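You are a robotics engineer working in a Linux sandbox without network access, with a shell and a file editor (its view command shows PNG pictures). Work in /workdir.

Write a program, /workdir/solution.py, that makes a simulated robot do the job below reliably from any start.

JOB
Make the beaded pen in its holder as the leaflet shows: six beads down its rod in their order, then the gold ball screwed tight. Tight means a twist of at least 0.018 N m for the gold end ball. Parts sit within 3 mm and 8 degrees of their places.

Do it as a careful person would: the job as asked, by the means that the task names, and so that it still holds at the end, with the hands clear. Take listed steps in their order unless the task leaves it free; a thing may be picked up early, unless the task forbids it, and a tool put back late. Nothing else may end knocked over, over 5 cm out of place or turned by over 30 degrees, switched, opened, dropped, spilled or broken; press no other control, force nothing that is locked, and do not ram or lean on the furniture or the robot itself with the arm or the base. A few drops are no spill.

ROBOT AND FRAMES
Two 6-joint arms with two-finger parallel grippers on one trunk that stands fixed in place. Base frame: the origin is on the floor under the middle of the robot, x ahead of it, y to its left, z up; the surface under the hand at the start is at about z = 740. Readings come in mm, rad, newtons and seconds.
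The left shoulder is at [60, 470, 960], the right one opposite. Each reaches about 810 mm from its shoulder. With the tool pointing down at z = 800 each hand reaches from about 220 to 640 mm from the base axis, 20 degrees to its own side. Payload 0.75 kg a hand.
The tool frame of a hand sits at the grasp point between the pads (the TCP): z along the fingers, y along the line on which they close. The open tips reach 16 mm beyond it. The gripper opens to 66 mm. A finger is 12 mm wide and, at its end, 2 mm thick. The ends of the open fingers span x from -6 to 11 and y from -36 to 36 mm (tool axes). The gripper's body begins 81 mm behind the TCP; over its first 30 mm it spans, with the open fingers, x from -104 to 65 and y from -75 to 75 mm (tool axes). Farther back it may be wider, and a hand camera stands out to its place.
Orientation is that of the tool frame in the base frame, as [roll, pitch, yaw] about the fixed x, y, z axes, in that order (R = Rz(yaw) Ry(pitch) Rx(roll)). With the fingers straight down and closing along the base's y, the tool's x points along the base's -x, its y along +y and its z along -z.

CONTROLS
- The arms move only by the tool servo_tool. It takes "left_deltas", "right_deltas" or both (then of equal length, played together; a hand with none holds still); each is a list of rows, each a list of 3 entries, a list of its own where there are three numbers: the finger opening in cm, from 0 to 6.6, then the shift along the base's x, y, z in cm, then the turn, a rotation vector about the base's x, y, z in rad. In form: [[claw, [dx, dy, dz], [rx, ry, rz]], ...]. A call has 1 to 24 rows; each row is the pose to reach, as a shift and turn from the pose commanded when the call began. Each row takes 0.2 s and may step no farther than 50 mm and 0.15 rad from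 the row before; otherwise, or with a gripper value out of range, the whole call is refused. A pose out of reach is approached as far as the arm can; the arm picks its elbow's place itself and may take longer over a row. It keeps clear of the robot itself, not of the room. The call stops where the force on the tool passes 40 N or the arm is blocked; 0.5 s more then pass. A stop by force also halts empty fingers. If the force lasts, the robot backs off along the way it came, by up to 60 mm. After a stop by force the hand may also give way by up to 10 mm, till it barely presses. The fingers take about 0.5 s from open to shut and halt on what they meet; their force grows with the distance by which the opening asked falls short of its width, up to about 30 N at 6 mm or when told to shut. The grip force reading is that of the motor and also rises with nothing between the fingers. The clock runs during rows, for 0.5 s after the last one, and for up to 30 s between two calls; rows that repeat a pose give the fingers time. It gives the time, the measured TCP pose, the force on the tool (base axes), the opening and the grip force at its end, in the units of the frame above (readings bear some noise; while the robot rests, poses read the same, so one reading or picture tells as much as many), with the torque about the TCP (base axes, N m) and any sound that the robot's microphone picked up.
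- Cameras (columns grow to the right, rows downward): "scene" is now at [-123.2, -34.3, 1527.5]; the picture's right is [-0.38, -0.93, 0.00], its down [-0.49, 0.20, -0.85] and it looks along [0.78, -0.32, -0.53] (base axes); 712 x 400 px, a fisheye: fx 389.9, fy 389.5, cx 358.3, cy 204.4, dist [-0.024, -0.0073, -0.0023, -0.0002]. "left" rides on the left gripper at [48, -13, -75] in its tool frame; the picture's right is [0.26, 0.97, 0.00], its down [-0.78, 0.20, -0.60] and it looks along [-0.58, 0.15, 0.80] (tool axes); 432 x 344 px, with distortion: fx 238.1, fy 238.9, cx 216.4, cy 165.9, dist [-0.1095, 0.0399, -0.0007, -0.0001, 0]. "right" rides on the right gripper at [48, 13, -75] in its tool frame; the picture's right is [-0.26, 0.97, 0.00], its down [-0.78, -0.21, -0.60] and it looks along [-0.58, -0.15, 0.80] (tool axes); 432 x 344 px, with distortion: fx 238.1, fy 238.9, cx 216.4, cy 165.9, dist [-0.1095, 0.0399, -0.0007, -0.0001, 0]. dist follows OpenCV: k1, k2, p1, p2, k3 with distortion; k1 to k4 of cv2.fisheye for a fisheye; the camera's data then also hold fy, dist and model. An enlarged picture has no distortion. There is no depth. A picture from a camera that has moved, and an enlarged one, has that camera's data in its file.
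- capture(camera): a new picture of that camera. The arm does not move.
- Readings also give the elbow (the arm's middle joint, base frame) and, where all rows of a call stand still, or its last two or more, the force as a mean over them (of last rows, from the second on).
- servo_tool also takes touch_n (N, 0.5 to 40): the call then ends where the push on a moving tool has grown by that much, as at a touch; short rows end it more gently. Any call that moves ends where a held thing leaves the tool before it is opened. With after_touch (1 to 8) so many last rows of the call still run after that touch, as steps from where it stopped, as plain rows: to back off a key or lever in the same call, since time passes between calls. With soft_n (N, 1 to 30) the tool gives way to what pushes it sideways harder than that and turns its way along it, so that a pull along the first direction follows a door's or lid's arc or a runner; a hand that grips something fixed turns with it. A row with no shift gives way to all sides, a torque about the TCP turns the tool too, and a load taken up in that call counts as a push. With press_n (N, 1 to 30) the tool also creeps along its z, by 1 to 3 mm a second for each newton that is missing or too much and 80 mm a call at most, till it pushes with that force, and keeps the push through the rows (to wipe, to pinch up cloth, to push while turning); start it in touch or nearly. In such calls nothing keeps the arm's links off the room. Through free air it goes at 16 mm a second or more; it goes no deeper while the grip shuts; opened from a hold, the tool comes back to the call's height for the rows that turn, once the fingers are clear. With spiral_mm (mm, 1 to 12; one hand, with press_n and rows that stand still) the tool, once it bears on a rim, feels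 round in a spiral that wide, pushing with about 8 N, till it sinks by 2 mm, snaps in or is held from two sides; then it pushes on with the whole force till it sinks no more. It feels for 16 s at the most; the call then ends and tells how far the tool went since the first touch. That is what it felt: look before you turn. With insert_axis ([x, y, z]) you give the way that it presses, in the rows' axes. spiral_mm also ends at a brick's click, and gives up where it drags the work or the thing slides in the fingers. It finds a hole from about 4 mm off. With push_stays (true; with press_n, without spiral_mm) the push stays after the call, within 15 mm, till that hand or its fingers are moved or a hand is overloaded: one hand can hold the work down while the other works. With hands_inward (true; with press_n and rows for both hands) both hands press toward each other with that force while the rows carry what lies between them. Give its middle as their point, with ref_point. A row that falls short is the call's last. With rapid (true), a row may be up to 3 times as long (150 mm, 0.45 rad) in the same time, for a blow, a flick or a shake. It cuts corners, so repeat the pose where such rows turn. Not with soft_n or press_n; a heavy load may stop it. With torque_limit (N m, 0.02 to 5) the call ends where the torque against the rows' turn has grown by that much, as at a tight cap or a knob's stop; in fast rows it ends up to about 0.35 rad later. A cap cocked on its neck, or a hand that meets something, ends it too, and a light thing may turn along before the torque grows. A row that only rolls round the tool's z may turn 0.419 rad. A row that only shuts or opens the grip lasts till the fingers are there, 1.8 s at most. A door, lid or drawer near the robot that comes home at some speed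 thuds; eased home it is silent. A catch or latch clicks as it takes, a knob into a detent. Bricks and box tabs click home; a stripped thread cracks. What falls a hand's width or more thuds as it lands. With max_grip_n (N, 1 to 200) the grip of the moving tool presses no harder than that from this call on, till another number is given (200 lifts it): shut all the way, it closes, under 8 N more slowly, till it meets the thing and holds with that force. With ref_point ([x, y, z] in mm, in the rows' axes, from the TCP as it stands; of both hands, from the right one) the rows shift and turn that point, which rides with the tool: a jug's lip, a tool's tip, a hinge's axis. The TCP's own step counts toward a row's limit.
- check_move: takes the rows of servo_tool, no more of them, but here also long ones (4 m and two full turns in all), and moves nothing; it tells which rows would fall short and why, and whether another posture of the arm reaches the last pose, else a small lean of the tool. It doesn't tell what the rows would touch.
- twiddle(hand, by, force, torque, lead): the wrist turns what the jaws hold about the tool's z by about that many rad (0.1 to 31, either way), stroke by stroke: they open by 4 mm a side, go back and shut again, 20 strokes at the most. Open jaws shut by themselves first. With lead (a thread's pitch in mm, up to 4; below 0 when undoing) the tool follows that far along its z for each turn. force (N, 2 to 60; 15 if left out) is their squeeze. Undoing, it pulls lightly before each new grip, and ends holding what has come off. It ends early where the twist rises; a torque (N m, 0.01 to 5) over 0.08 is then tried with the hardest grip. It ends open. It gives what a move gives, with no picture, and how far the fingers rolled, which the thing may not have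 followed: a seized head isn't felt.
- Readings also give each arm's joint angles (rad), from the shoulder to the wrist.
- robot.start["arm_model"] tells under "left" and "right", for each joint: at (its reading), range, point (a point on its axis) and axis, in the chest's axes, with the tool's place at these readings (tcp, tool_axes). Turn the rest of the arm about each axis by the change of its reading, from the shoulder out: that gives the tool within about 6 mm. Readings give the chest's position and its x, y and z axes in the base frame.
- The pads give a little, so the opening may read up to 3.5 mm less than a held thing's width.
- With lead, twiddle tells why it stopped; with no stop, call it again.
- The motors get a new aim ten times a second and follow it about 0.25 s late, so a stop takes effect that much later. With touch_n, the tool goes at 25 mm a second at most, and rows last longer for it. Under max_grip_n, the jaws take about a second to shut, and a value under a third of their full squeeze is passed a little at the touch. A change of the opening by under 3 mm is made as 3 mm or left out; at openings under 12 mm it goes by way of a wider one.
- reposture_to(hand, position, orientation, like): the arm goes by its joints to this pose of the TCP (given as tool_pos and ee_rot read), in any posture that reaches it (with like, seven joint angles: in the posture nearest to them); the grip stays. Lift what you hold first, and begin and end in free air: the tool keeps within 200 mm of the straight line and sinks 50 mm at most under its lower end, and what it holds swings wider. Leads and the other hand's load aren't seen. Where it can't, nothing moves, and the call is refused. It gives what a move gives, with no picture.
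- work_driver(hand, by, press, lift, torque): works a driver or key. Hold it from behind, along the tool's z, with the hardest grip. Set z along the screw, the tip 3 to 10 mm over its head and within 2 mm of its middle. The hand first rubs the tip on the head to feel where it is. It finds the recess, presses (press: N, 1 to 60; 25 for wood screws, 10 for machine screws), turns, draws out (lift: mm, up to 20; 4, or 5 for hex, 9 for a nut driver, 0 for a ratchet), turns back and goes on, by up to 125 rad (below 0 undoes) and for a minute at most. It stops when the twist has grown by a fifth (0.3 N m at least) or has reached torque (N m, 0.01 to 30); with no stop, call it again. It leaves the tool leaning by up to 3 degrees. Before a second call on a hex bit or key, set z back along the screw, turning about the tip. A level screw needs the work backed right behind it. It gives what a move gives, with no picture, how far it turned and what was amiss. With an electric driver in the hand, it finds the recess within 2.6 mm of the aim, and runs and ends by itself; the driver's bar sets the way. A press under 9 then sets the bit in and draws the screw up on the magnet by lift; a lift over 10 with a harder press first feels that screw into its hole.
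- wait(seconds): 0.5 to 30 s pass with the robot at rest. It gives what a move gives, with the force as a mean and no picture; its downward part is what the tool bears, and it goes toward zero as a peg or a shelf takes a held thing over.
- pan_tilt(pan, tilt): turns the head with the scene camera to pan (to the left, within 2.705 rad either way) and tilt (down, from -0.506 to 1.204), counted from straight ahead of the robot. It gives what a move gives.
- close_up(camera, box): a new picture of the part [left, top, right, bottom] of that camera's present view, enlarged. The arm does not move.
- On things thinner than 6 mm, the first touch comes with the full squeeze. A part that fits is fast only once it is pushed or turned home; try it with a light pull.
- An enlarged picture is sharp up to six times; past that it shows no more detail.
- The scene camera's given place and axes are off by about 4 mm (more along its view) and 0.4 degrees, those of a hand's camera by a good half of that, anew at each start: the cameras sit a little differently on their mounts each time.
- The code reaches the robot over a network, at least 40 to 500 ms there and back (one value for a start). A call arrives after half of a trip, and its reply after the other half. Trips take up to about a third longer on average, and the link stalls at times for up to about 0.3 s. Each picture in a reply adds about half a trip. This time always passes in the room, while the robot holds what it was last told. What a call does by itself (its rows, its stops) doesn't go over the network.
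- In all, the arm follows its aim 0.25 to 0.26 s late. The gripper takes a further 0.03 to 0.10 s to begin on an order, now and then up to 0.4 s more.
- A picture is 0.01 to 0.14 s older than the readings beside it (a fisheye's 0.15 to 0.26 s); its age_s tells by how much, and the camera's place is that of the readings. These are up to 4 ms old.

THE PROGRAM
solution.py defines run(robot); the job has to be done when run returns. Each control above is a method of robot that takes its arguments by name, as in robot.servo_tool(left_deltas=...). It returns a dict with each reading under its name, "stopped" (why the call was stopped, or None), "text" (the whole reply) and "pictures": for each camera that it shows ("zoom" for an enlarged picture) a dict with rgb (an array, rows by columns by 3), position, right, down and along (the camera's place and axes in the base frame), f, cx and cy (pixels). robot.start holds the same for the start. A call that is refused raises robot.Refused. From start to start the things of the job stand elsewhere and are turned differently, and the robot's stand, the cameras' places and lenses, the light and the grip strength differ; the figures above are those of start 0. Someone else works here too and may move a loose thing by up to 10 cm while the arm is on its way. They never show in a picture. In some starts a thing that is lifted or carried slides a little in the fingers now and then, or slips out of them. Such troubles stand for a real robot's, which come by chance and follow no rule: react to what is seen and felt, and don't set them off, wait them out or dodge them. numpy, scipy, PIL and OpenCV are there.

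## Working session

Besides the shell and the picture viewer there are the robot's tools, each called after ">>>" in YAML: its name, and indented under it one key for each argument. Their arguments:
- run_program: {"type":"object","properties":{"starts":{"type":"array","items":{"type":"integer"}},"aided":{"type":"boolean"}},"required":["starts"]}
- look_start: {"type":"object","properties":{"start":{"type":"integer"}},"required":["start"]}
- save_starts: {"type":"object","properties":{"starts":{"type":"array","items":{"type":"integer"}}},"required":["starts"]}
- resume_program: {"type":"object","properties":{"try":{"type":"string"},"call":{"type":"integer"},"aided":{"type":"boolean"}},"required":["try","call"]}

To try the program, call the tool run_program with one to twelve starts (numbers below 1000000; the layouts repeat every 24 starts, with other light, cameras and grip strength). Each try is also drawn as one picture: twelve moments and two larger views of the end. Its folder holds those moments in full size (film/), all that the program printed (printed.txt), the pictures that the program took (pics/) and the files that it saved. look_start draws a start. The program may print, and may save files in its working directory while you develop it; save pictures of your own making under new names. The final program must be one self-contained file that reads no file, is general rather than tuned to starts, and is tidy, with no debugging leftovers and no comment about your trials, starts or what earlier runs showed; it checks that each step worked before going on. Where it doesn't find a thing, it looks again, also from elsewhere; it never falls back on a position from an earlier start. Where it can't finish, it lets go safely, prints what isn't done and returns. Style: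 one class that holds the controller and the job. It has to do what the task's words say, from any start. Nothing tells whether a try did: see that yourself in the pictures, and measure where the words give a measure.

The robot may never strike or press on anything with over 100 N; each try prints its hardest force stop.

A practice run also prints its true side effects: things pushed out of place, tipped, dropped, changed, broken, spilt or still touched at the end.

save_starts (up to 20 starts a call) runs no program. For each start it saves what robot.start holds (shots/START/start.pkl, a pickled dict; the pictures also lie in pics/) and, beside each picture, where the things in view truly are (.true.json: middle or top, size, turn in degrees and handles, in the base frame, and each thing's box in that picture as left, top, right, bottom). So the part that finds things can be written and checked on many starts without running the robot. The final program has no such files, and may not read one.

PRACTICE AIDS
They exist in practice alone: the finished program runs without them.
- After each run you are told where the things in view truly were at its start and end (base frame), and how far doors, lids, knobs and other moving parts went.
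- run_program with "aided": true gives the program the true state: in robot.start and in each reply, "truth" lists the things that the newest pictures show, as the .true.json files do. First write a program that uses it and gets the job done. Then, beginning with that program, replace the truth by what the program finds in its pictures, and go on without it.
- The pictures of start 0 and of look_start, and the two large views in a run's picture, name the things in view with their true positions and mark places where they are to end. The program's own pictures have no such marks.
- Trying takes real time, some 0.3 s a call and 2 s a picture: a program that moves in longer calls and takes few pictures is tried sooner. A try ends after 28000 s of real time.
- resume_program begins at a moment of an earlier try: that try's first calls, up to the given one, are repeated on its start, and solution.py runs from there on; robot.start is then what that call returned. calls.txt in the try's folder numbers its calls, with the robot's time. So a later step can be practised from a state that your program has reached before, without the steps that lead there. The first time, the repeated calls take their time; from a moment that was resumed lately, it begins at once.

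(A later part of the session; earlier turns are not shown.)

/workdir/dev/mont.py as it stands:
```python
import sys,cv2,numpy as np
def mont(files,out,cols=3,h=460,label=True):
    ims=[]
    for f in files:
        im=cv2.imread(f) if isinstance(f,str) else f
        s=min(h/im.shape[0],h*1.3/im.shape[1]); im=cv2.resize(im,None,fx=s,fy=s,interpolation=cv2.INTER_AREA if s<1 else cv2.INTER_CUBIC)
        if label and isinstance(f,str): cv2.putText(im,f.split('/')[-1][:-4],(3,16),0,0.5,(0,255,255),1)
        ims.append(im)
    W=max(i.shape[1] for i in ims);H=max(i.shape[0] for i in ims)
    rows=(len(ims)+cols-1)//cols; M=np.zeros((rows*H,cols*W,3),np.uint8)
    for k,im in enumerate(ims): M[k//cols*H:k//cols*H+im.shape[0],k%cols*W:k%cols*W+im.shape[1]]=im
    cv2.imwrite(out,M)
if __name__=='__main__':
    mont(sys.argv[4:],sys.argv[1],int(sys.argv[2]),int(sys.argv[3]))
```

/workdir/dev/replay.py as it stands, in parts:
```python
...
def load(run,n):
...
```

View /tmp/m.png

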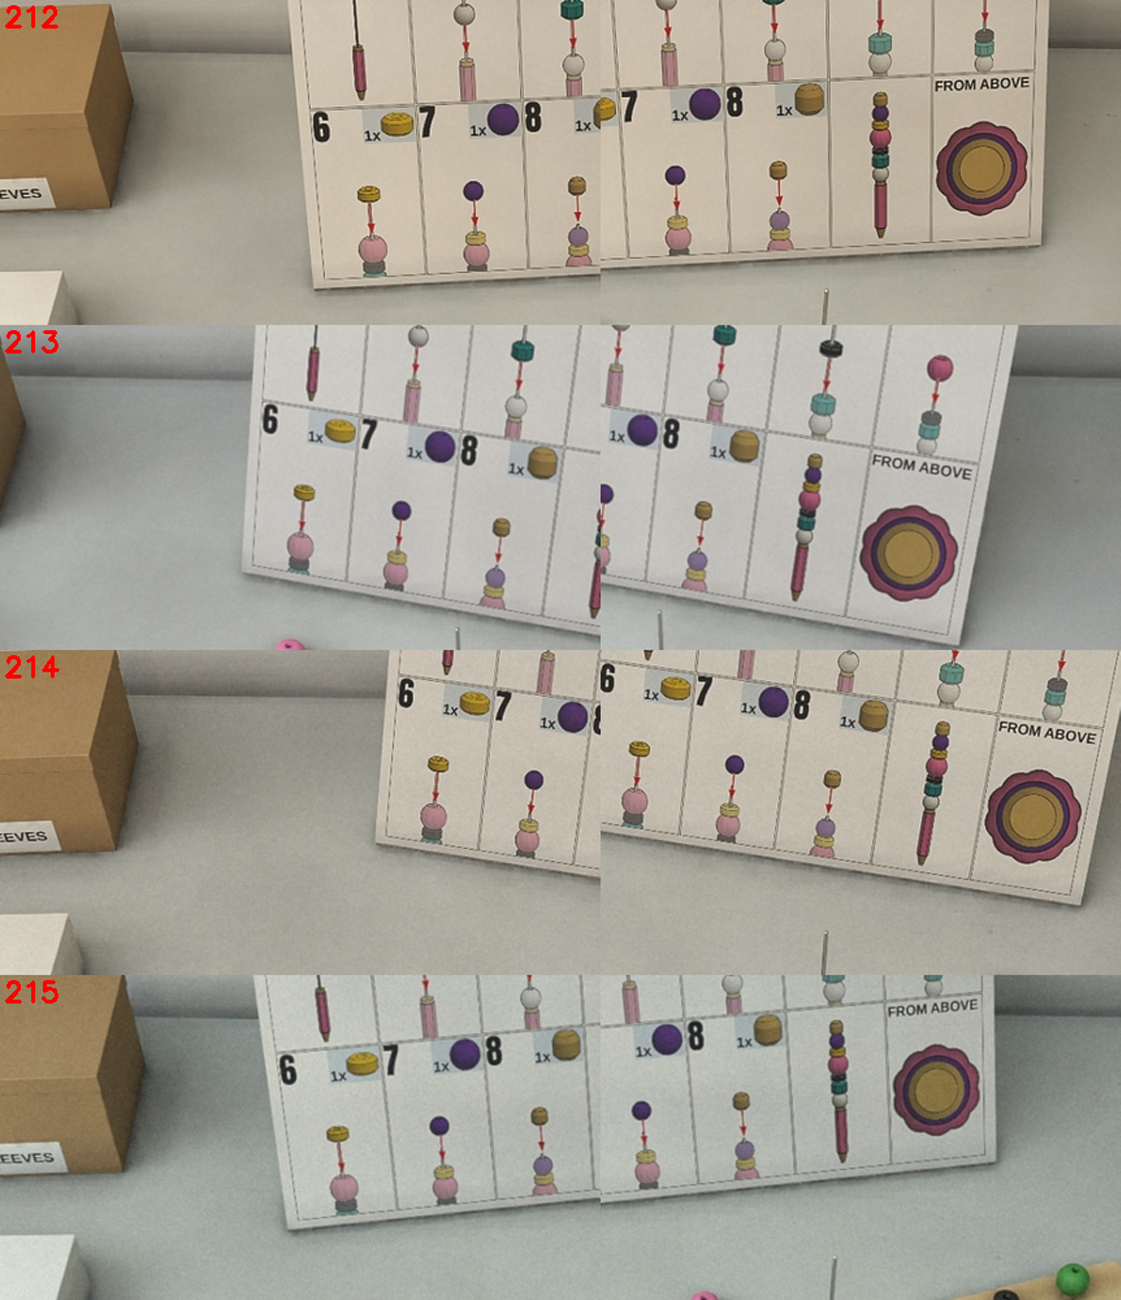

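>>> run_program:
  starts: [216,217,218,219,220,221,222,223,224,225,226,227]
  aided: false

```text
start 216: the program ran to its end; ended at 715 s after 640 calls; force stops 0; side effects: none; picture: runs/043_start216/film.png
truly, at the start (base frame, mm): white round bead middle [358.0, 69.0, 748.0], turned -112.0 degrees; black flat bead middle [497.0, -178.0, 763.0], turned -100.0 degrees; yellow flat bead middle [447.0, -142.0, 763.0], turned -100.0 degrees; red round bead middle [429.0, -249.0, 766.0], turned -100.0 degrees; pink pen blank middle [475.0, -40.0, 829.0], turned -90.0 degrees; green ribbed bead middle [488.0, -232.0, 769.0], turned -100.0 degrees; bead board middle [465.0, -200.0, 752.0], turned -100.0 degrees; brown supply box middle [560.0, 1010.0, 767.0], turned -94.0 degrees; white supply box middle [550.0, 460.0, 767.0], turned -87.0 degrees
truly, at the end (base frame, mm): pink ribbed bead middle [475.0, -40.0, 869.0], turned -35.0 degrees; yellow flat bead middle [475.0, -40.0, 885.0], turned -73.0 degrees; purple round bead middle [475.0, -40.0, 898.0], turned 139.0 degrees; gold end ball middle [475.0, -40.0, 915.0], turned -171.0 degrees; white supply box middle [550.0, 460.0, 767.0], turned -87.0 degrees; brown supply box middle [560.0, -540.0, 767.0], turned -94.0 degrees; bead board middle [467.0, -201.0, 752.0], turned -101.0 degrees
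Setback: the right arm stopped short: stopped in row 4 (right hand): the held thing left the tool; the commanded pose is now the measured one
The pen is finished.

start 217: the program ran to its end; ended at 831 s after 615 calls; force stops 0; side effects: none; picture: runs/043_start217/film.png
truly, at the start (base frame, mm): white round bead middle [328.0, -77.0, 749.0], turned 128.0 degrees; black flat bead middle [453.0, 11.0, 763.0], turned -79.0 degrees; pink ribbed bead middle [618.0, 179.0, 751.0], turned -121.0 degrees; yellow flat bead middle [393.0, 27.0, 763.0], turned -79.0 degrees; purple round bead middle [417.0, 261.0, 748.0], turned 157.0 degrees; gold end ball middle [456.0, 342.0, 748.0], turned 30.0 degrees; red round bead middle [413.0, -79.0, 766.0], turned -79.0 degrees; green ribbed bead middle [463.0, -42.0, 769.0], turned -79.0 degrees; bead board middle [430.0, -21.0, 752.0], turned -79.0 degrees; pink pen blank middle [525.0, 160.0, 829.0], turned -90.0 degrees; bead board middle [525.0, 345.0, 752.0], turned -90.0 degrees; blue faceted bead middle [553.0, 372.0, 765.0], turned -90.0 degrees
truly, at the end (base frame, mm): teal faceted bead middle [525.0, 160.0, 841.0], turned -113.0 degrees; black flat bead middle [525.0, 160.0, 854.0], turned -74.0 degrees; pink ribbed bead middle [525.0, 160.0, 869.0], turned -106.0 degrees; yellow flat bead middle [525.0, 160.0, 885.0], turned -69.0 degrees; purple round bead middle [525.0, 160.0, 898.0], turned -70.0 degrees; gold end ball middle [525.0, 160.0, 915.0], turned -53.0 degrees; blue faceted bead middle [553.0, 372.0, 765.0], turned -90.0 degrees; brown supply box middle [610.0, -340.0, 767.0], turned -94.0 degrees; bead board middle [525.0, 345.0, 752.0], turned -90.0 degrees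; pink pen blank middle [525.0, 160.0, 829.0], turned -94.0 degrees
The pen is finished.

start 218: the program ran to its end; ended at 1228 s after 844 calls; force stops 1, the hardest at 40 N; side effects: none; picture: runs/043_start218/film.png
truly, at the start (base frame, mm): white round bead middle [574.0, 86.0, 748.0], turned -33.0 degrees; teal faceted bead middle [415.0, 234.0, 747.0], turned 158.0 degrees; black flat bead middle [533.0, -155.0, 763.0], turned -64.0 degrees; pink ribbed bead middle [651.0, 104.0, 751.0], turned 24.0 degrees; yellow flat bead middle [470.0, -155.0, 763.0], turned -64.0 degrees; purple round bead middle [478.0, 60.0, 748.0], turned -136.0 degrees; gold end ball middle [412.0, 198.0, 748.0], turned -9.0 degrees; pink pen blank middle [525.0, 10.0, 829.0], turned -90.0 degrees; bead board middle [525.0, 195.0, 752.0], turned -90.0 degrees; blue faceted bead middle [553.0, 222.0, 765.0], turned -90.0 degrees; red round bead middle [519.0, -252.0, 766.0], turned -64.0 degrees; bead board middle [520.0, -191.0, 752.0], turned -64.0 degrees; green ribbed bead middle [557.0, -203.0, 769.0], turned -64.0 degrees
truly, at the end (base frame, mm): white round bead middle [525.0, 10.0, 825.0], turned -25.0 degrees; teal faceted bead middle [525.0, 10.0, 841.0], turned 20.0 degrees; black flat bead middle [525.0, 10.0, 854.0], turned 30.0 degrees; pink ribbed bead middle [525.0, 10.0, 869.0], turned 14.0 degrees; yellow flat bead middle [525.0, 10.0, 885.0], turned 39.0 degrees; purple round bead middle [525.0, 10.0, 898.0], turned 147.0 degrees; gold end ball middle [525.0, 10.0, 914.0], turned 131.0 degrees; white supply box middle [600.0, 510.0, 767.0], turned -87.0 degrees; brown supply box middle [610.0, -490.0, 767.0], turned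 -94.0 degrees; blue faceted bead middle [553.0, 222.0, 765.0], turned -90.0 degrees; bead board middle [525.0, 195.0, 752.0], turned -90.0 degrees; bead board middle [518.0, -193.0, 752.0], turned -63.0 degrees
Setback: the white round bead isn't where it seemed to be
Setback: the white round bead is out of reach
Setback: the right arm stopped short: stopped in row 2 (right hand): the force on the tool passed its limit at 40 N (the readings are from after the stop); the commanded pose is now the measured one
Setback: the right arm stopped short: stopped in row 6 (right hand): the arm was blocked; the commanded pose is now the measured one
The pen is finished.

start 219: the program ran to its end; ended at 929 s after 795 calls; force stops 0; side effects: none; picture: runs/043_start219/film.png
truly, at the start (base frame, mm): white round bead middle [423.0, 52.0, 749.0], turned -47.0 degrees; black flat bead middle [549.0, -145.0, 763.0], turned -102.0 degrees; pink ribbed bead middle [617.0, 127.0, 751.0], turned 36.0 degrees; yellow flat bead middle [500.0, -107.0, 763.0], turned -102.0 degrees; purple round bead middle [400.0, -33.0, 748.0], turned 105.0 degrees; gold end ball middle [601.0, 272.0, 748.0], turned 33.0 degrees; pink pen blank middle [525.0, 60.0, 829.0], turned -90.0 degrees; bead board middle [525.0, 245.0, 752.0], turned -90.0 degrees; blue faceted bead middle [553.0, 272.0, 765.0], turned -90.0 degrees; red round bead middle [477.0, -213.0, 766.0], turned -102.0 degrees; bead board middle [516.0, -166.0, 752.0], turned -102.0 degrees; green ribbed bead middle [538.0, -198.0, 769.0], turned -102.0 degrees
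truly, at the end (base frame, mm): white round bead middle [525.0, 60.0, 825.0], turned -23.0 degrees; teal faceted bead middle [525.0, 60.0, 841.0], turned -104.0 degrees; black flat bead middle [525.0, 60.0, 854.0], turned -16.0 degrees; pink ribbed bead middle [525.0, 60.0, 869.0], turned 29.0 degrees; yellow flat bead middle [525.0, 60.0, 885.0], turned -105.0 degrees; purple round bead middle [525.0, 60.0, 898.0], turned 111.0 degrees; gold end ball middle [525.0, 60.0, 915.0], turned -53.0 degrees; blue faceted bead middle [553.0, 272.0, 765.0], turned -90.0 degrees; brown supply box middle [610.0, -440.0, 767.0], turned -94.0 degrees; white supply box middle [600.0, 560.0, 767.0], turned -87.0 degrees; bead board middle [525.0, 245.0, 752.0], turned -90.0 degrees
Setback: the white round bead isn't where it seemed to be
Setback: a pose is out of reach
The pen is finished.

start 220: the program ran to its end; ended at 806 s after 667 calls; force stops 0; side effects: none; picture: runs/043_start220/film.png
truly, at the start (base frame, mm): white round bead middle [382.0, -209.0, 748.0], turned -68.0 degrees; teal faceted bead middle [496.0, 245.0, 747.0], turned -168.0 degrees; pink ribbed bead middle [538.0, -104.0, 751.0], turned -39.0 degrees; yellow flat bead middle [499.0, -218.0, 763.0], turned -66.0 degrees; purple round bead middle [538.0, 18.0, 748.0], turned -65.0 degrees; red round bead middle [543.0, -316.0, 766.0], turned -66.0 degrees; green ribbed bead middle [583.0, -269.0, 769.0], turned -66.0 degrees; bead board middle [546.0, -256.0, 752.0], turned -66.0 degrees; pink pen blank middle [475.0, -40.0, 829.0], turned -90.0 degrees; brown supply box middle [560.0, -540.0, 767.0], turned -94.0 degrees; bead board middle [539.0, 129.0, 752.0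], turned -121.0 degrees; blue faceted bead middle [577.0, 138.0, 765.0], turned -121.0 degrees; leaflet middle [804.0, -158.0, 873.0], turned -81.0 degrees
truly, at the end (base frame, mm): white round bead middle [476.0, -40.0, 825.0], turned 134.0 degrees; teal faceted bead middle [475.0, -40.0, 841.0], turned 66.0 degrees; pink ribbed bead middle [476.0, -40.0, 869.0], turned 28.0 degrees; yellow flat bead middle [476.0, -40.0, 885.0], turned -53.0 degrees; purple round bead middle [476.0, -40.0, 898.0], turned -41.0 degrees; gold end ball middle [475.0, -40.0, 915.0], turned -165.0 degrees; white supply box middle [550.0, 460.0, 767.0], turned -87.0 degrees; brown supply box middle [560.0, -540.0, 767.0], turned -94.0 degrees; green ribbed bead middle [582.0, -270.0, 769.0], turned -66.0 degrees; bead board middle [546.0, -257.0, 752.0], turned -66.0 degrees
Setback: the part has turned in the fingers
The pen is finished.

start 221: the program ran to its end; ended at 860 s after 631 calls; force stops 0; side effects: none; picture: runs/043_start221/film.png
truly, at the start (base frame, mm): white round bead middle [580.0, 55.0, 748.0], turned -48.0 degrees; teal faceted bead middle [376.0, 23.0, 747.0], turned -12.0 degrees; black flat bead middle [427.0, -120.0, 763.0], turned -61.0 degrees; pink ribbed bead middle [352.0, 130.0, 751.0], turned -67.0 degrees; yellow flat bead middle [365.0, -124.0, 763.0], turned -61.0 degrees; purple round bead middle [399.0, 157.0, 748.0], turned 141.0 degrees; gold end ball middle [554.0, 229.0, 748.0], turned 86.0 degrees; pink pen blank middle [475.0, 60.0, 829.0], turned -90.0 degrees; bead board middle [416.0, -157.0, 752.0], turned -61.0 degrees; green ribbed bead middle [454.0, -167.0, 769.0], turned -61.0 degrees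; bead board middle [456.0, 221.0, 752.0], turned -83.0 degrees; blue faceted bead middle [481.0, 251.0, 765.0], turned -83.0 degrees; red round bead middle [418.0, -218.0, 766.0], turned -61.0 degrees
truly, at the end (base frame, mm): white round bead middle [475.0, 60.0, 825.0], turned -72.0 degrees; teal faceted bead middle [475.0, 60.0, 841.0], turned 44.0 degrees; black flat bead middle [475.0, 60.0, 854.0], turned -46.0 degrees; pink ribbed bead middle [475.0, 60.0, 869.0], turned 149.0 degrees; yellow flat bead middle [475.0, 60.0, 885.0], turned -50.0 degrees; purple round bead middle [475.0, 60.0, 898.0], turned 67.0 degrees; gold end ball middle [475.0, 60.0, 915.0], turned 25.0 degrees; brown supply box middle [560.0, -440.0, 767.0], turned -94.0 degrees; blue faceted bead middle [481.0, 251.0, 765.0], turned -83.0 degrees; white supply box middle [550.0, 560.0, 767.0], turned -87.0 degrees; bead board middle [456.0, 221.0, 752.0], turned -83.0 degrees; green ribbed bead middle [450.0, -161.0, 769.0], turned -61.0 degrees
Setback: the white round bead isn't where it seemed to be
The pen is finished.

start 222: the program ran to its end; ended at 796 s after 629 calls; force stops 0; side effects: none; picture: runs/043_start222/film.png
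truly, at the start (base frame, mm): white round bead middle [578.0, -120.0, 748.0], turned 9.0 degrees; teal faceted bead middle [533.0, 12.0, 747.0], turned -83.0 degrees; black flat bead middle [507.0, -175.0, 763.0], turned -87.0 degrees; pink ribbed bead middle [369.0, -3.0, 751.0], turned 70.0 degrees; yellow flat bead middle [449.0, -151.0, 763.0], turned -87.0 degrees; purple round bead middle [392.0, -119.0, 748.0], turned -156.0 degrees; gold end ball middle [370.0, 134.0, 748.0], turned -102.0 degrees; red round bead middle [455.0, -259.0, 766.0], turned -87.0 degrees; green ribbed bead middle [509.0, -229.0, 769.0], turned -87.0 degrees; bead board middle [480.0, -203.0, 752.0], turned -87.0 degrees; pink pen blank middle [475.0, -40.0, 829.0], turned -90.0 degrees; bead board middle [475.0, 145.0, 752.0], turned -90.0 degrees; blue faceted bead middle [503.0, 172.0, 765.0], turned -90.0 degrees
truly, at the end (base frame, mm): teal faceted bead middle [475.0, -40.0, 841.0], turned -92.0 degrees; pink ribbed bead middle [475.0, -39.0, 869.0], turned 61.0 degrees; yellow flat bead middle [475.0, -39.0, 885.0], turned 159.0 degrees; purple round bead middle [475.0, -39.0, 898.0], turned -151.0 degrees; gold end ball middle [475.0, -40.0, 915.0], turned -154.0 degrees; white supply box middle [550.0, 460.0, 767.0], turned -87.0 degrees; brown supply box middle [560.0, -540.0, 767.0], turned -94.0 degrees; blue faceted bead middle [503.0, 172.0, 765.0], turned -90.0 degrees; bead board middle [480.0, -203.0, 752.0], turned -87.0 degrees
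The pen is finished.

start 223: the program ran to its end; ended at 344 s after 253 calls; force stops 0; side effects: none; picture: runs/043_start223/film.png
truly, at the start (base frame, mm): white round bead middle [559.0, -213.0, 748.0], turned -66.0 degrees; teal faceted bead middle [567.0, 53.0, 747.0], turned -125.0 degrees; black flat bead middle [427.0, -262.0, 763.0], turned -64.0 degrees; pink ribbed bead middle [599.0, -107.0, 751.0], turned -178.0 degrees; yellow flat bead middle [364.0, -262.0, 763.0], turned -64.0 degrees; purple round bead middle [380.0, 165.0, 748.0], turned 60.0 degrees; gold end ball middle [455.0, 162.0, 748.0], turned -90.0 degrees; bead board middle [475.0, 45.0, 752.0], turned -90.0 degrees; blue faceted bead middle [503.0, 72.0, 765.0], turned -90.0 degrees; pink pen blank middle [475.0, -140.0, 829.0], turned -90.0 degrees; red round bead middle [412.0, -359.0, 766.0], turned -64.0 degrees; green ribbed bead middle [451.0, -310.0, 769.0], turned -64.0 degrees; bead board middle [413.0, -298.0, 752.0], turned -64.0 degrees
truly, at the end (base frame, mm): teal faceted bead middle [475.0, -139.0, 841.0], turned -4.0 degrees; pink ribbed bead middle [639.0, -17.0, 751.0], turned -175.0 degrees; purple round bead middle [380.0, 165.0, 748.0], turned 60.0 degrees; gold end ball middle [455.0, 162.0, 748.0], turned -90.0 degrees; green ribbed bead middle [449.0, -310.0, 769.0], turned -63.0 degrees; white supply box middle [550.0, 360.0, 767.0], turned -87.0 degrees; bead board middle [412.0, -299.0, 752.0], turned -63.0 degrees; pink pen blank middle [475.0, -140.0, 829.0], turned -90.0 degrees; brown supply box middle [560.0, -640.0, 767.0], turned -94.0 degrees
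Setback: the pink ribbed bead isn't where it seemed to be
Setback: a pose is out of reach
Setback: a pose is out of reach
Setback: a pose is out of reach
Setback: a pose is out of reach
Setback: a pose is out of reach
Setback: a pose is out of reach
Setback: a pose is out of reach
Not done (a pose is out of reach). Still to be fitted: pink ribbed bead, yellow flat bead, purple round bead, gold end ball

start 224: the program ran to its end; ended at 977 s after 735 calls; force stops 0; side effects: none; picture: runs/043_start224/film.png
truly, at the start (base frame, mm): white round bead middle [385.0, 72.0, 748.0], turned 173.0 degrees; teal faceted bead middle [435.0, 216.0, 747.0], turned -169.0 degrees; pink ribbed bead middle [528.0, 132.0, 751.0], turned -123.0 degrees; yellow flat bead middle [463.0, -94.0, 763.0], turned -68.0 degrees; purple round bead middle [408.0, -13.0, 748.0], turned -71.0 degrees; gold end ball middle [396.0, 129.0, 748.0], turned 121.0 degrees; red round bead middle [504.0, -195.0, 766.0], turned -68.0 degrees; green ribbed bead middle [546.0, -149.0, 769.0], turned -68.0 degrees; bead board middle [510.0, -134.0, 752.0], turned -68.0 degrees; pink pen blank middle [475.0, 60.0, 829.0], turned -90.0 degrees; bead board middle [492.0, 254.0, 752.0], turned -77.0 degrees; brown supply box middle [560.0, -440.0, 767.0], turned -94.0 degrees; blue faceted bead middle [513.0, 287.0, 765.0], turned -77.0 degrees
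truly, at the end (base frame, mm): white round bead middle [475.0, 60.0, 825.0], turned 62.0 degrees; teal faceted bead middle [475.0, 60.0, 841.0], turned 128.0 degrees; black flat bead middle [475.0, 60.0, 854.0], turned 5.0 degrees; pink ribbed bead middle [475.0, 60.0, 869.0], turned -105.0 degrees; yellow flat bead middle [475.0, 60.0, 885.0], turned -71.0 degrees; purple round bead middle [475.0, 60.0, 898.0], turned -71.0 degrees; gold end ball middle [475.0, 60.0, 915.0], turned -32.0 degrees; brown supply box middle [560.0, -440.0, 767.0], turned -94.0 degrees; blue faceted bead middle [513.0, 287.0, 765.0], turned -77.0 degrees; white supply box middle [550.0, 560.0, 767.0], turned -87.0 degrees; bead board middle [492.0, 254.0, 752.0], turned -77.0 degrees; red round bead middle [500.0, -194.0, 766.0], turned -68.0 degrees
Setback: the part has turned in the fingers
The pen is finished.

start 225: the program ran to its end; ended at 882 s after 729 calls; force stops 0; side effects: none; picture: runs/043_start225/film.png
truly, at the start (base frame, mm): white round bead middle [401.0, -14.0, 748.0], turned -176.0 degrees; black flat bead middle [546.0, -73.0, 763.0], turned -60.0 degrees; pink ribbed bead middle [592.0, 148.0, 751.0], turned 51.0 degrees; yellow flat bead middle [484.0, -77.0, 763.0], turned -60.0 degrees; pink pen blank middle [525.0, 60.0, 829.0], turned -90.0 degrees; red round bead middle [537.0, -171.0, 766.0], turned -60.0 degrees; bead board middle [535.0, -111.0, 752.0], turned -60.0 degrees; green ribbed bead middle [573.0, -120.0, 769.0], turned -60.0 degrees
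truly, at the end (base frame, mm): teal faceted bead middle [525.0, 60.0, 841.0], turned -105.0 degrees; black flat bead middle [525.0, 60.0, 854.0], turned -114.0 degrees; pink ribbed bead middle [525.0, 60.0, 869.0], turned 33.0 degrees; yellow flat bead middle [525.0, 60.0, 885.0], turned -64.0 degrees; purple round bead middle [525.0, 60.0, 898.0], turned -70.0 degrees; gold end ball middle [525.0, 60.0, 914.0], turned 22.0 degrees; brown supply box middle [610.0, -440.0, 767.0], turned -94.0 degrees; white supply box middle [600.0, 560.0, 767.0], turned -87.0 degrees; bead board middle [525.0, 245.0, 752.0], turned -90.0 degrees
Setback: the part has turned in the fingers
The pen is finished.

start 226: the program ran to its end; ended at 812 s after 664 calls; force stops 0; side effects: none; picture: runs/043_start226/film.png
truly, at the start (base frame, mm): white round bead middle [480.0, -80.0, 748.0], turned -98.0 degrees; teal faceted bead middle [565.0, 61.0, 747.0], turned 21.0 degrees; black flat bead middle [452.0, -171.0, 763.0], turned -95.0 degrees; pink ribbed bead middle [450.0, 320.0, 751.0], turned 12.0 degrees; yellow flat bead middle [399.0, -139.0, 763.0], turned -95.0 degrees; purple round bead middle [475.0, 77.0, 748.0], turned -52.0 degrees; red round bead middle [390.0, -247.0, 766.0], turned -95.0 degrees; green ribbed bead middle [448.0, -224.0, 769.0], turned -95.0 degrees; bead board middle [422.0, -195.0, 752.0], turned -95.0 degrees; pink pen blank middle [475.0, 10.0, 829.0], turned -90.0 degrees; bead board middle [475.0, 195.0, 752.0], turned -90.0 degrees; blue faceted bead middle [503.0, 222.0, 765.0], turned -90.0 degrees
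truly, at the end (base frame, mm): teal faceted bead middle [475.0, 10.0, 841.0], turned 33.0 degrees; black flat bead middle [475.0, 10.0, 854.0], turned 33.0 degrees; pink ribbed bead middle [475.0, 10.0, 869.0], turned 140.0 degrees; yellow flat bead middle [475.0, 10.0, 885.0], turned 132.0 degrees; purple round bead middle [475.0, 10.0, 898.0], turned -33.0 degrees; gold end ball middle [475.0, 10.0, 914.0], turned -62.0 degrees; brown supply box middle [560.0, -490.0, 767.0], turned -94.0 degrees; white supply box middle [550.0, 510.0, 767.0], turned -87.0 degrees; green ribbed bead middle [447.0, -225.0, 769.0], turned -95.0 degrees; blue faceted bead middle [503.0, 222.0, 765.0], turned -90.0 degrees; bead board middle [421.0, -196.0, 752.0], turned -95.0 degrees; bead board middle [475.0, 195.0, 752.0], turned -90.0 degrees
Setback: the white round bead isn't where it seemed to be
The pen is finished.

start 227: the program ran to its end; ended at 760 s after 623 calls; force stops 0; side effects: none; picture: runs/043_start227/film.png
truly, at the start (base frame, mm): teal faceted bead middle [428.0, -32.0, 747.0], turned -82.0 degrees; black flat bead middle [411.0, -182.0, 763.0], turned -127.0 degrees; pink ribbed bead middle [576.0, 169.0, 751.0], turned 28.0 degrees; yellow flat bead middle [383.0, -127.0, 763.0], turned -127.0 degrees; purple round bead middle [379.0, 32.0, 748.0], turned 69.0 degrees; gold end ball middle [466.0, 85.0, 748.0], turned -54.0 degrees; red round bead middle [318.0, -213.0, 766.0], turned -127.0 degrees; green ribbed bead middle [379.0, -226.0, 769.0], turned -127.0 degrees; pink pen blank middle [475.0, 10.0, 829.0], turned -90.0 degrees; bead board middle [373.0, -187.0, 752.0], turned -127.0 degrees; bead board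 middle [475.0, 195.0, 752.0], turned -90.0 degrees; blue faceted bead middle [503.0, 222.0, 765.0], turned -90.0 degrees
truly, at the end (base frame, mm): teal faceted bead middle [475.0, 10.0, 841.0], turned -36.0 degrees; black flat bead middle [475.0, 10.0, 854.0], turned 21.0 degrees; pink ribbed bead middle [475.0, 10.0, 869.0], turned 11.0 degrees; yellow flat bead middle [475.0, 10.0, 885.0], turned -120.0 degrees; purple round bead middle [475.0, 10.0, 898.0], turned 54.0 degrees; gold end ball middle [475.0, 10.0, 915.0], turned -53.0 degrees; brown supply box middle [560.0, -490.0, 767.0], turned -94.0 degrees; white supply box middle [550.0, 510.0, 767.0], turned -87.0 degrees; blue faceted bead middle [503.0, 222.0, 765.0], turned -90.0 degrees; green ribbed bead middle [378.0, -225.0, 769.0], turned -126.0 degrees; red round bead middle [317.0, -213.0, 766.0], turned -126.0 degrees; bead board middle [475.0, 195.0, 752.0], turned -90.0 degrees
The pen is finished.
```

```bash
cd /workdir
sed -n 1,62p dev/parts/1_head.py; grep -n "^def " dev/parts/1_head.py; sed -n '/^def forward/,/^def finger_corners/p' dev/parts/1_head.py; grep -v -E "servo_tool$|close_up$" runs/043_start218/calls.txt | tr '\n' ';'
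```

```text
"""Threads six beads on the rod of a pen that stands in its holder, and screws the gold end ball on.

Lengths are in mm and angles in rad. The scene camera gives a rough map of the table. Whatever needs
precision is measured by the working hand's own camera, relative to that hand's fingers.
"""
from itertools import combinations, product
from types import SimpleNamespace as Record

import cv2
import numpy as np
from scipy.ndimage import gaussian_filter1d, maximum_filter1d
from scipy.spatial.transform import Rotation

UP = np.array([0.0, 0.0, 1.0])

# The arms. Joints: waist, shoulder, elbow, forearm roll, wrist pitch, wrist roll.
SIDE = {"left": -1, "right": 1}
SHOULDER = {"left": np.array([60.0, 470.0, 960.0]), "right": np.array([60.0, -470.0, 960.0])}
UPPER_ARM, FOREARM, HAND, ELBOW_KINK = 305.85, 300.0, 199.7, 0.196
JOINT_LOW = np.array([-2.9, -1.2, 0.53, -2.6, 0.25, -2.95])
JOINT_HIGH = np.array([2.9, 1.19, 2.6, 2.6, 2.1, 2.95])
JOINT_SAG = np.array([0, 0.021, 0.011, 0, 0.002, 0])  # how far gravity draws a joint beyond its aim
JOINT_DRAG = np.array([0.004, 0.013, 0.006, 0.003, 0.003, 0.008])  # how far friction keeps it short of its aim
PARKED = np.array([0.15, -0.05, 1.45, 0.0, 1.3, 0.0])
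ROLL = np.array([0, 0, 0, 0, 0, 1.0])
GRIP_POINT = np.array([3.5, 0.0, 11.0])  # where a part's middle belongs, in the tool frame
SPIN_POINT = np.array([1.0, 0.0, 11.0])  # the same for screwing: near the roll's axis, the tips clear of the beads
CAMERA_POINT = {"left": np.array([48, -12.7, -75]), "right": np.array([48, 12.7, -75])}
LEAST_TILT, MOST_TILT = -0.63, 0.74  # beyond these the hand's body or its camera would meet the table
HOVER = 55
CIRCLE = np.array([(np.cos(a), np.sin(a)) for a in np.arange(90) * np.pi / 45])
CAMERA_AXES = ("right", "down", "along")

# The work.
TABLE, BOARD_TOP, PEDESTAL_TOP, PEG_TOP, HOLDER_TOP, COLLAR_TOP, ROD_TOP = 740, 752, 758, 764, 796, 817, 913
BOARD_SIZE, PLATE_SIZE = (104, 160), (62, 100)
PEGS = np.array([(28, 27), (28, -27), (-28, 54), (-28, 0), (-28, -54)], float)
ROD_RADIUS, MOUTH_RADIUS = 1.35, 3.1
STUB, SEATED, SCREWED = 14.5, 20.5, 16.5  # above the last bead's middle: the rod's end, the loose and the tight ball
TURNING_GRIP = 10  # N; fingers that slip round the ball with this grip twist it by some 0.05 N m
TILES = np.array([(480, 260, 745), (480, -180, 745)], float)  # middles of the two views that cover the table
WOOD = Record(tint=(0.425, 0.338), shade=(0.7, 1.8))
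STEEL = Record(tint=(0.342, 0.333), shade=(0.55, 0.95))
HOLDER = Record(tint=(0.433, 0.317), shade=(0.2, 0.62))


def solid(profile, tint, shade=(0.1, 2.0), sides=32):
    """A turned part, from the (radius, height) corners of its profile, its chromaticity and its range of brightness."""
    angles = np.arange(sides) * 2 * np.pi / sides
    vertices = np.array([(r * np.cos(a), r * np.sin(a), z) for r, z in profile for a in angles])
    size = np.mean([max(r * np.cos(a) + z * np.sin(a) for r, z in profile) for a in np.linspace(0, np.pi / 2, 10)])
    radius, half = np.max(profile, 0)
    return Record(vertices=vertices, radius=radius, half=half, size=size, sides=sides, tint=tint, shade=shade)


def mirrored(*corners):
    return [(r, side * z) for r, z in corners for side in (-1, 1)]


ROUND = mirrored(*[(np.sqrt(9.5**2 - z**2), z) for z in (0.9, 2.7, 4.4, 5.9, 7.3, 8.5)])
FLAT = mirrored((9.45, 3), (6.85, 5))
FACETED = mirrored((10.5, 4.5), (6.45, 7.5))
47:def solid(profile, tint, shade=(0.1, 2.0), sides=32):
56:def mirrored(*corners):
83:def unit(v):
87:def across(v, axis):
92:def angle(a, b):
96:def bearing(v):
100:def turn(axis, by):
106:def rotvec(R):
110:def frame(axis, sideways=(0.3, 0.9, 0.1)):
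116:def swing(a, b):
121:def leaning(heading, tilt):
126:def forward(hand, q):
136:def inverse(hand, p, R, slack=0.0):
154:def levelled(hand, q, height):
163:def raised(hand, q, height):
167:def finger_corners(side, opening, length):
176:def finger_spheres(opening):
186:def body_spheres(hand):
194:def placed(spheres, p, R):
198:def block(middle, top, size=(0, 0), yaw=0.0, radius=0.0):
203:def gap(spheres, blocks):
215:def pegs(board):
219:def resting_place(spot, boards):
231:def stack_height(names):
235:def pointing_back(part, axis):
def forward(hand, q):
    """The tool's place and axes, and the elbow's place."""
    s = SIDE[hand]
    waist = turn("z", s * q[0])
    fore = waist @ turn("y", q[1] + q[2] - np.pi / 2)
    elbow = SHOULDER[hand] + waist @ turn("y", q[1] + ELBOW_KINK) @ UP * UPPER_ARM
    R = fore @ turn("x", s * q[3]) @ turn("y", q[4]) @ turn("x", s * q[5]) @ turn("y", np.pi / 2)
    return elbow + FOREARM * fore[:, 0] + HAND * R[:, 2], R, elbow


def inverse(hand, p, R, slack=0.0):
    """Joint angles for a tool pose, or None where it lies beyond the arm's easy range widened by slack."""
    wrist = p - HAND * R[:, 2] - SHOULDER[hand]
    span = np.linalg.norm(wrist)
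    if not 150 < span < UPPER_ARM + FOREARM:
        return None
    bend = np.pi - np.arccos((UPPER_ARM**2 + FOREARM**2 - span**2) / (2 * UPPER_ARM * FOREARM))
    lift = np.arccos(wrist[2] / span) - np.arccos((UPPER_ARM**2 + span**2 - FOREARM**2) / (2 * UPPER_ARM * span))
    M = (turn("z", bearing(wrist)) @ turn("y", lift + bend - np.pi / 2)).T @ R
    twist, flex = np.arctan2(M[1, 2], -M[2, 2]), np.arccos(np.clip(M[0, 2], -1, 1))
    N = (turn("x", twist) @ turn("y", flex)).T @ M
    s = SIDE[hand]
    q = np.array([s * bearing(wrist), lift - ELBOW_KINK, bend + ELBOW_KINK, s * twist, flex,
                  s * np.arctan2(N[1, 0], -N[2, 0])])
    room = slack * np.array([0.1, 0.02, 0.2, 0.3, 0.12, 0.08])
    return q if np.all(q > JOINT_LOW - room) and np.all(q < JOINT_HIGH + room) else None


def levelled(hand, q, height):
    """Joint angles that have the tool at that height above or below its place at q, drawn in where it must be."""
    p, R, _ = forward(hand, q)
    wrist = p + (height - p[2]) * UP - HAND * R[:, 2] - SHOULDER[hand]
    wrist[:2] *= min(1, np.sqrt(596**2 - wrist[2] ** 2) / np.linalg.norm(wrist[:2]))
    there = inverse(hand, SHOULDER[hand] + wrist + HAND * R[:, 2], R, slack=99)
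    return np.clip(np.unwrap([q, there], axis=0)[1], JOINT_LOW, JOINT_HIGH)


def raised(hand, q, height):
    return q if forward(hand, q)[0][2] >= height else levelled(hand, q, height)


def finger_corners(side, opening, length):
1 1.8 s reposture_to;7 8.8 s reposture_to;13 15.6 s pan_tilt;14 16.1 s capture;84 143.7 s reposture_to;
```

View /workdir/runs/043_start223/film.png

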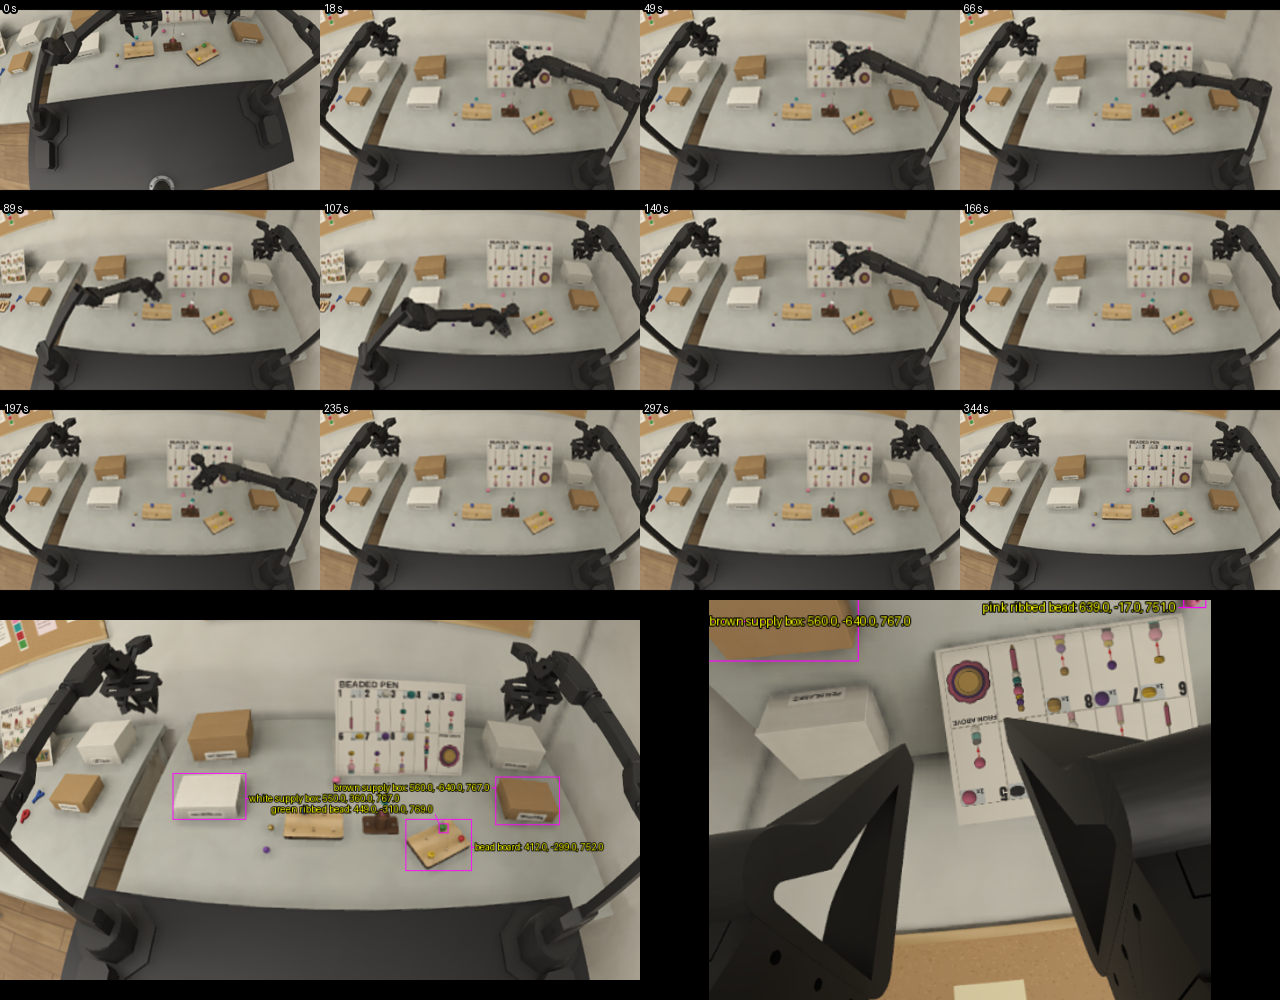

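View /workdir/runs/043_start218/film.png

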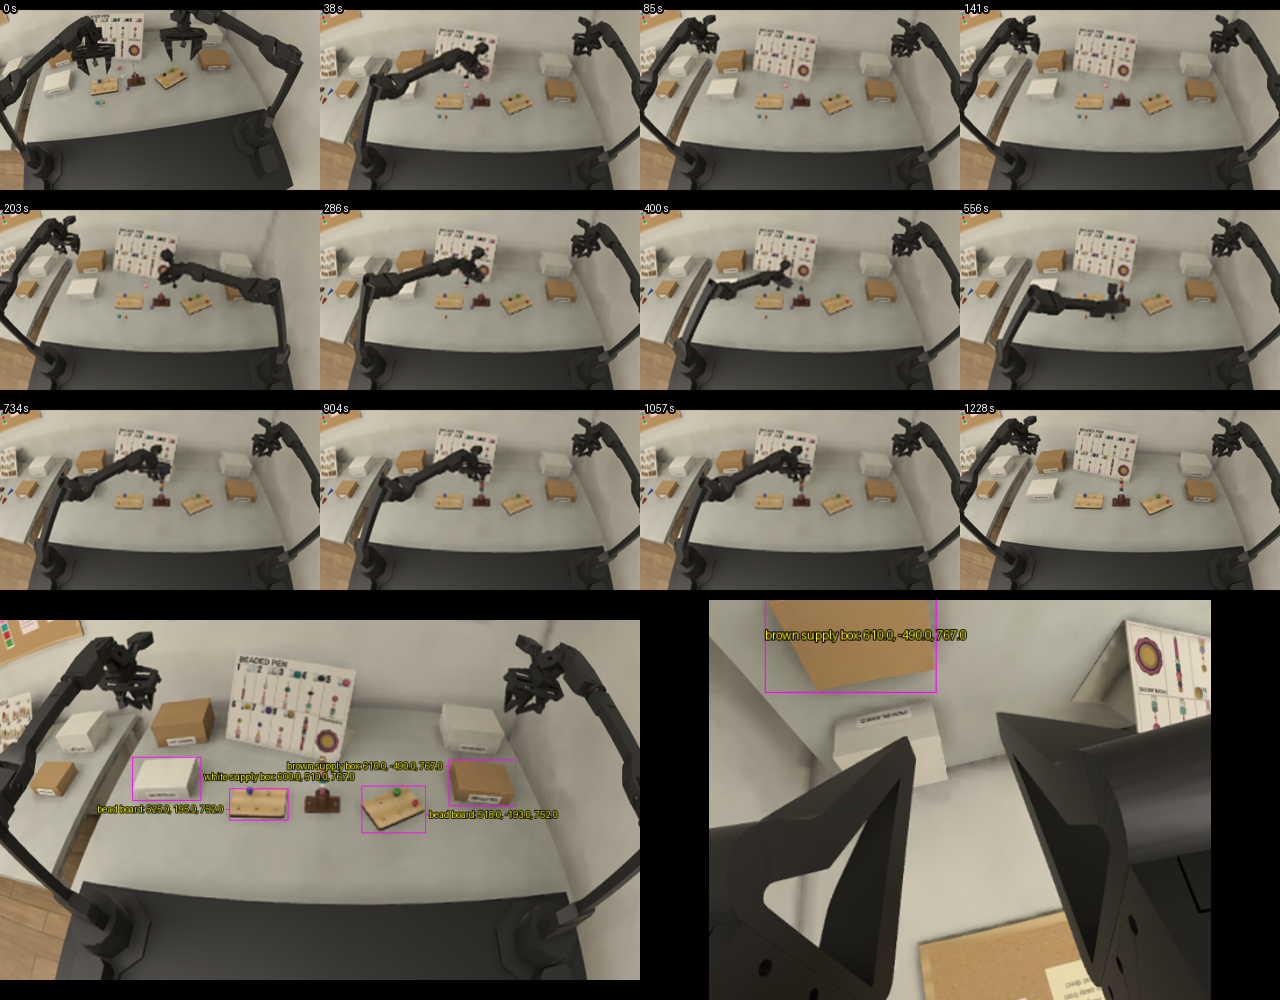

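```bash
cd /workdir && sed -n 36,100p runs/043_start218/calls.txt | sed 's/ s servo_tool/ s/; s/ s close_up/ ZOOM/' | tr '\n' ';'; echo; echo; sed -n '160,253p' runs/043_start223/calls.txt | sed 's/ s servo_tool/ s/; s/ s close_up/ ZOOM/' | tr '\n' ';'; python - <<'E'
import glob,cv2,sys,json,numpy as np
sys.path.insert(0,'dev')
from mont import mont
for s,lo,hi in ((218,44,110),(223,190,300)):
    fs=[f for f in sorted(glob.glob(f'runs/043_start{s}/pics/*_zoom.png')) if lo<=int(f[-12:-9])<=hi]
    print(); print(s,[(f[-12:-9],cv2.imread(f).shape[0]==712 and 'S' or np.round(json.load(open(f[:-3]+'json'))['position']).astype(int).tolist()) for f in fs])
E
```

```text
36 54.9 s;37 58.3 s;38 59.6 s;39 60.0 ZOOM;40 60.6 ZOOM;41 67.7 s;42 69.9 s;43 70.4 ZOOM;44 72.5 ZOOM;45 78.0 s;46 79.4 s;47 79.8 ZOOM;48 80.5 ZOOM;49 85.0 ZOOM;50 85.6 ZOOM;51 92.9 s;52 94.2 s;53 94.7 ZOOM;54 98.4 s;55 99.7 s;56 103.4 s;57 105.7 s;58 106.2 ZOOM;59 108.5 s;60 108.8 ZOOM;61 110.4 s;62 111.7 s;63 113.0 s;64 114.3 s;65 115.7 s;66 117.1 s;67 117.6 ZOOM;68 119.1 s;69 120.6 s;70 121.9 s;71 123.3 s;72 124.5 s;73 125.9 s;74 126.3 ZOOM;75 127.9 s;76 129.3 s;77 130.6 s;78 131.9 s;79 133.2 s;80 134.6 s;81 136.7 s;82 140.9 s;83 142.5 s;84 143.7 s reposture_to;85 144.1 ZOOM;86 144.6 ZOOM;87 151.2 s;88 152.5 s;89 152.9 ZOOM;90 156.6 s;91 157.9 s;92 161.0 s;93 163.4 s;94 163.8 ZOOM;95 166.1 s;96 167.4 s;97 167.8 ZOOM;98 169.6 s;99 170.9 s;100 172.2 s;

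160 197.6 s;161 198.6 s;162 199.7 s;163 200.7 s;164 201.6 s;165 202.6 s;166 202.6 ZOOM;167 204.0 s;168 204.9 s;169 205.9 s;170 206.8 s;171 208.4 s;172 209.8 s;173 211.1 s;174 212.5 s;175 212.5 ZOOM;176 213.3 s;177 214.3 s;178 217.0 s;179 218.0 s;180 218.0 ZOOM;181 218.1 ZOOM;182 222.1 ZOOM;183 222.2 ZOOM;184 222.3 ZOOM;185 229.4 s;186 231.2 s;187 231.2 ZOOM;188 231.5 ZOOM;189 235.1 s;190 236.0 s;191 236.1 ZOOM;192 236.2 ZOOM;193 242.9 s;194 244.7 s;195 244.8 ZOOM;196 246.5 s;197 246.5 ZOOM;198 250.4 s;199 251.3 s;200 251.4 ZOOM;201 251.5 ZOOM;202 258.3 s;203 260.2 s;204 260.3 ZOOM;205 262.1 s;206 262.1 ZOOM;207 266.1 s;208 267.1 s;209 267.1 ZOOM;210 267.2 ZOOM;211 273.8 s;212 275.7 s;213 275.8 ZOOM;214 277.4 s;215 277.4 ZOOM;216 281.3 s;217 282.3 s;218 282.3 ZOOM;219 282.4 ZOOM;220 288.9 s;221 290.9 s;222 291.0 ZOOM;223 292.8 s;224 293.0 ZOOM;225 296.9 s;226 297.9 s;227 297.9 ZOOM;228 298.0 ZOOM;229 304.6 s;230 306.6 s;231 306.6 ZOOM;232 308.5 s;233 308.5 ZOOM;234 312.4 s;235 313.4 s;236 313.4 ZOOM;237 313.5 ZOOM;238 320.2 s;239 322.2 s;240 322.2 ZOOM;241 324.0 s;242 324.1 ZOOM;243 328.0 s;244 328.9 s;245 329.0 ZOOM;246 329.1 ZOOM;247 335.7 s;248 337.5 s;249 337.5 ZOOM;250 339.3 s;251 339.4 ZOOM;252 343.3 s;253 344.2 s;
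218 [('047', 'S'), ('048', 'S'), ('052', [526, 181, 841]), ('053', [525, 182, 841]), ('057', 'S'), ('058', 'S'), ('059', 'S'), ('061', 'S'), ('065', [332, 115, 1081]), ('072', [521, -76, 825]), ('074', [524, -53, 787]), ('082', [526, -50, 774]), ('091', [525, -49, 774]), ('104', 'S'), ('105', 'S'), ('109', [333, 117, 1081])]

223 [('191', [402, -185, 980]), ('201', [403, -183, 942]), ('206', 'S'), ('207', 'S'), ('208', 'S'), ('210', 'S'), ('211', 'S'), ('214', [524, -161, 868]), ('215', [524, -161, 868]), ('219', 'S'), ('220', 'S'), ('223', [539, -95, 825]), ('225', [559, -79, 794]), ('229', 'S'), ('230', 'S'), ('233', [541, -93, 826]), ('235', [562, -77, 797]), ('239', 'S'), ('240', 'S'), ('243', [538, -94, 823]), ('245', [561, -78, 796]), ('249', 'S'), ('250', 'S'), ('253', [540, -94, 827]), ('255', [564, -74, 798]), ('259', 'S'), ('260', 'S'), ('263', [539, -94, 829]), ('265', [564, -77, 796]), ('269', 'S'), ('270', 'S'), ('273', [539, -95, 826]), ('275', [563, -77, 798]), ('278', 'S'), ('279', 'S'), ('283', [540, -94, 828]), ('285', [563, -77, 798])]
```

```bash
cd /workdir && python dev/mont.py /tmp/m.png 4 300 runs/043_start218/pics/{052,053,057,061,065,072,074,082,091,104}_zoom.png runs/043_start223/pics/{223,225}_zoom.png
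```

```text
(no output)
```

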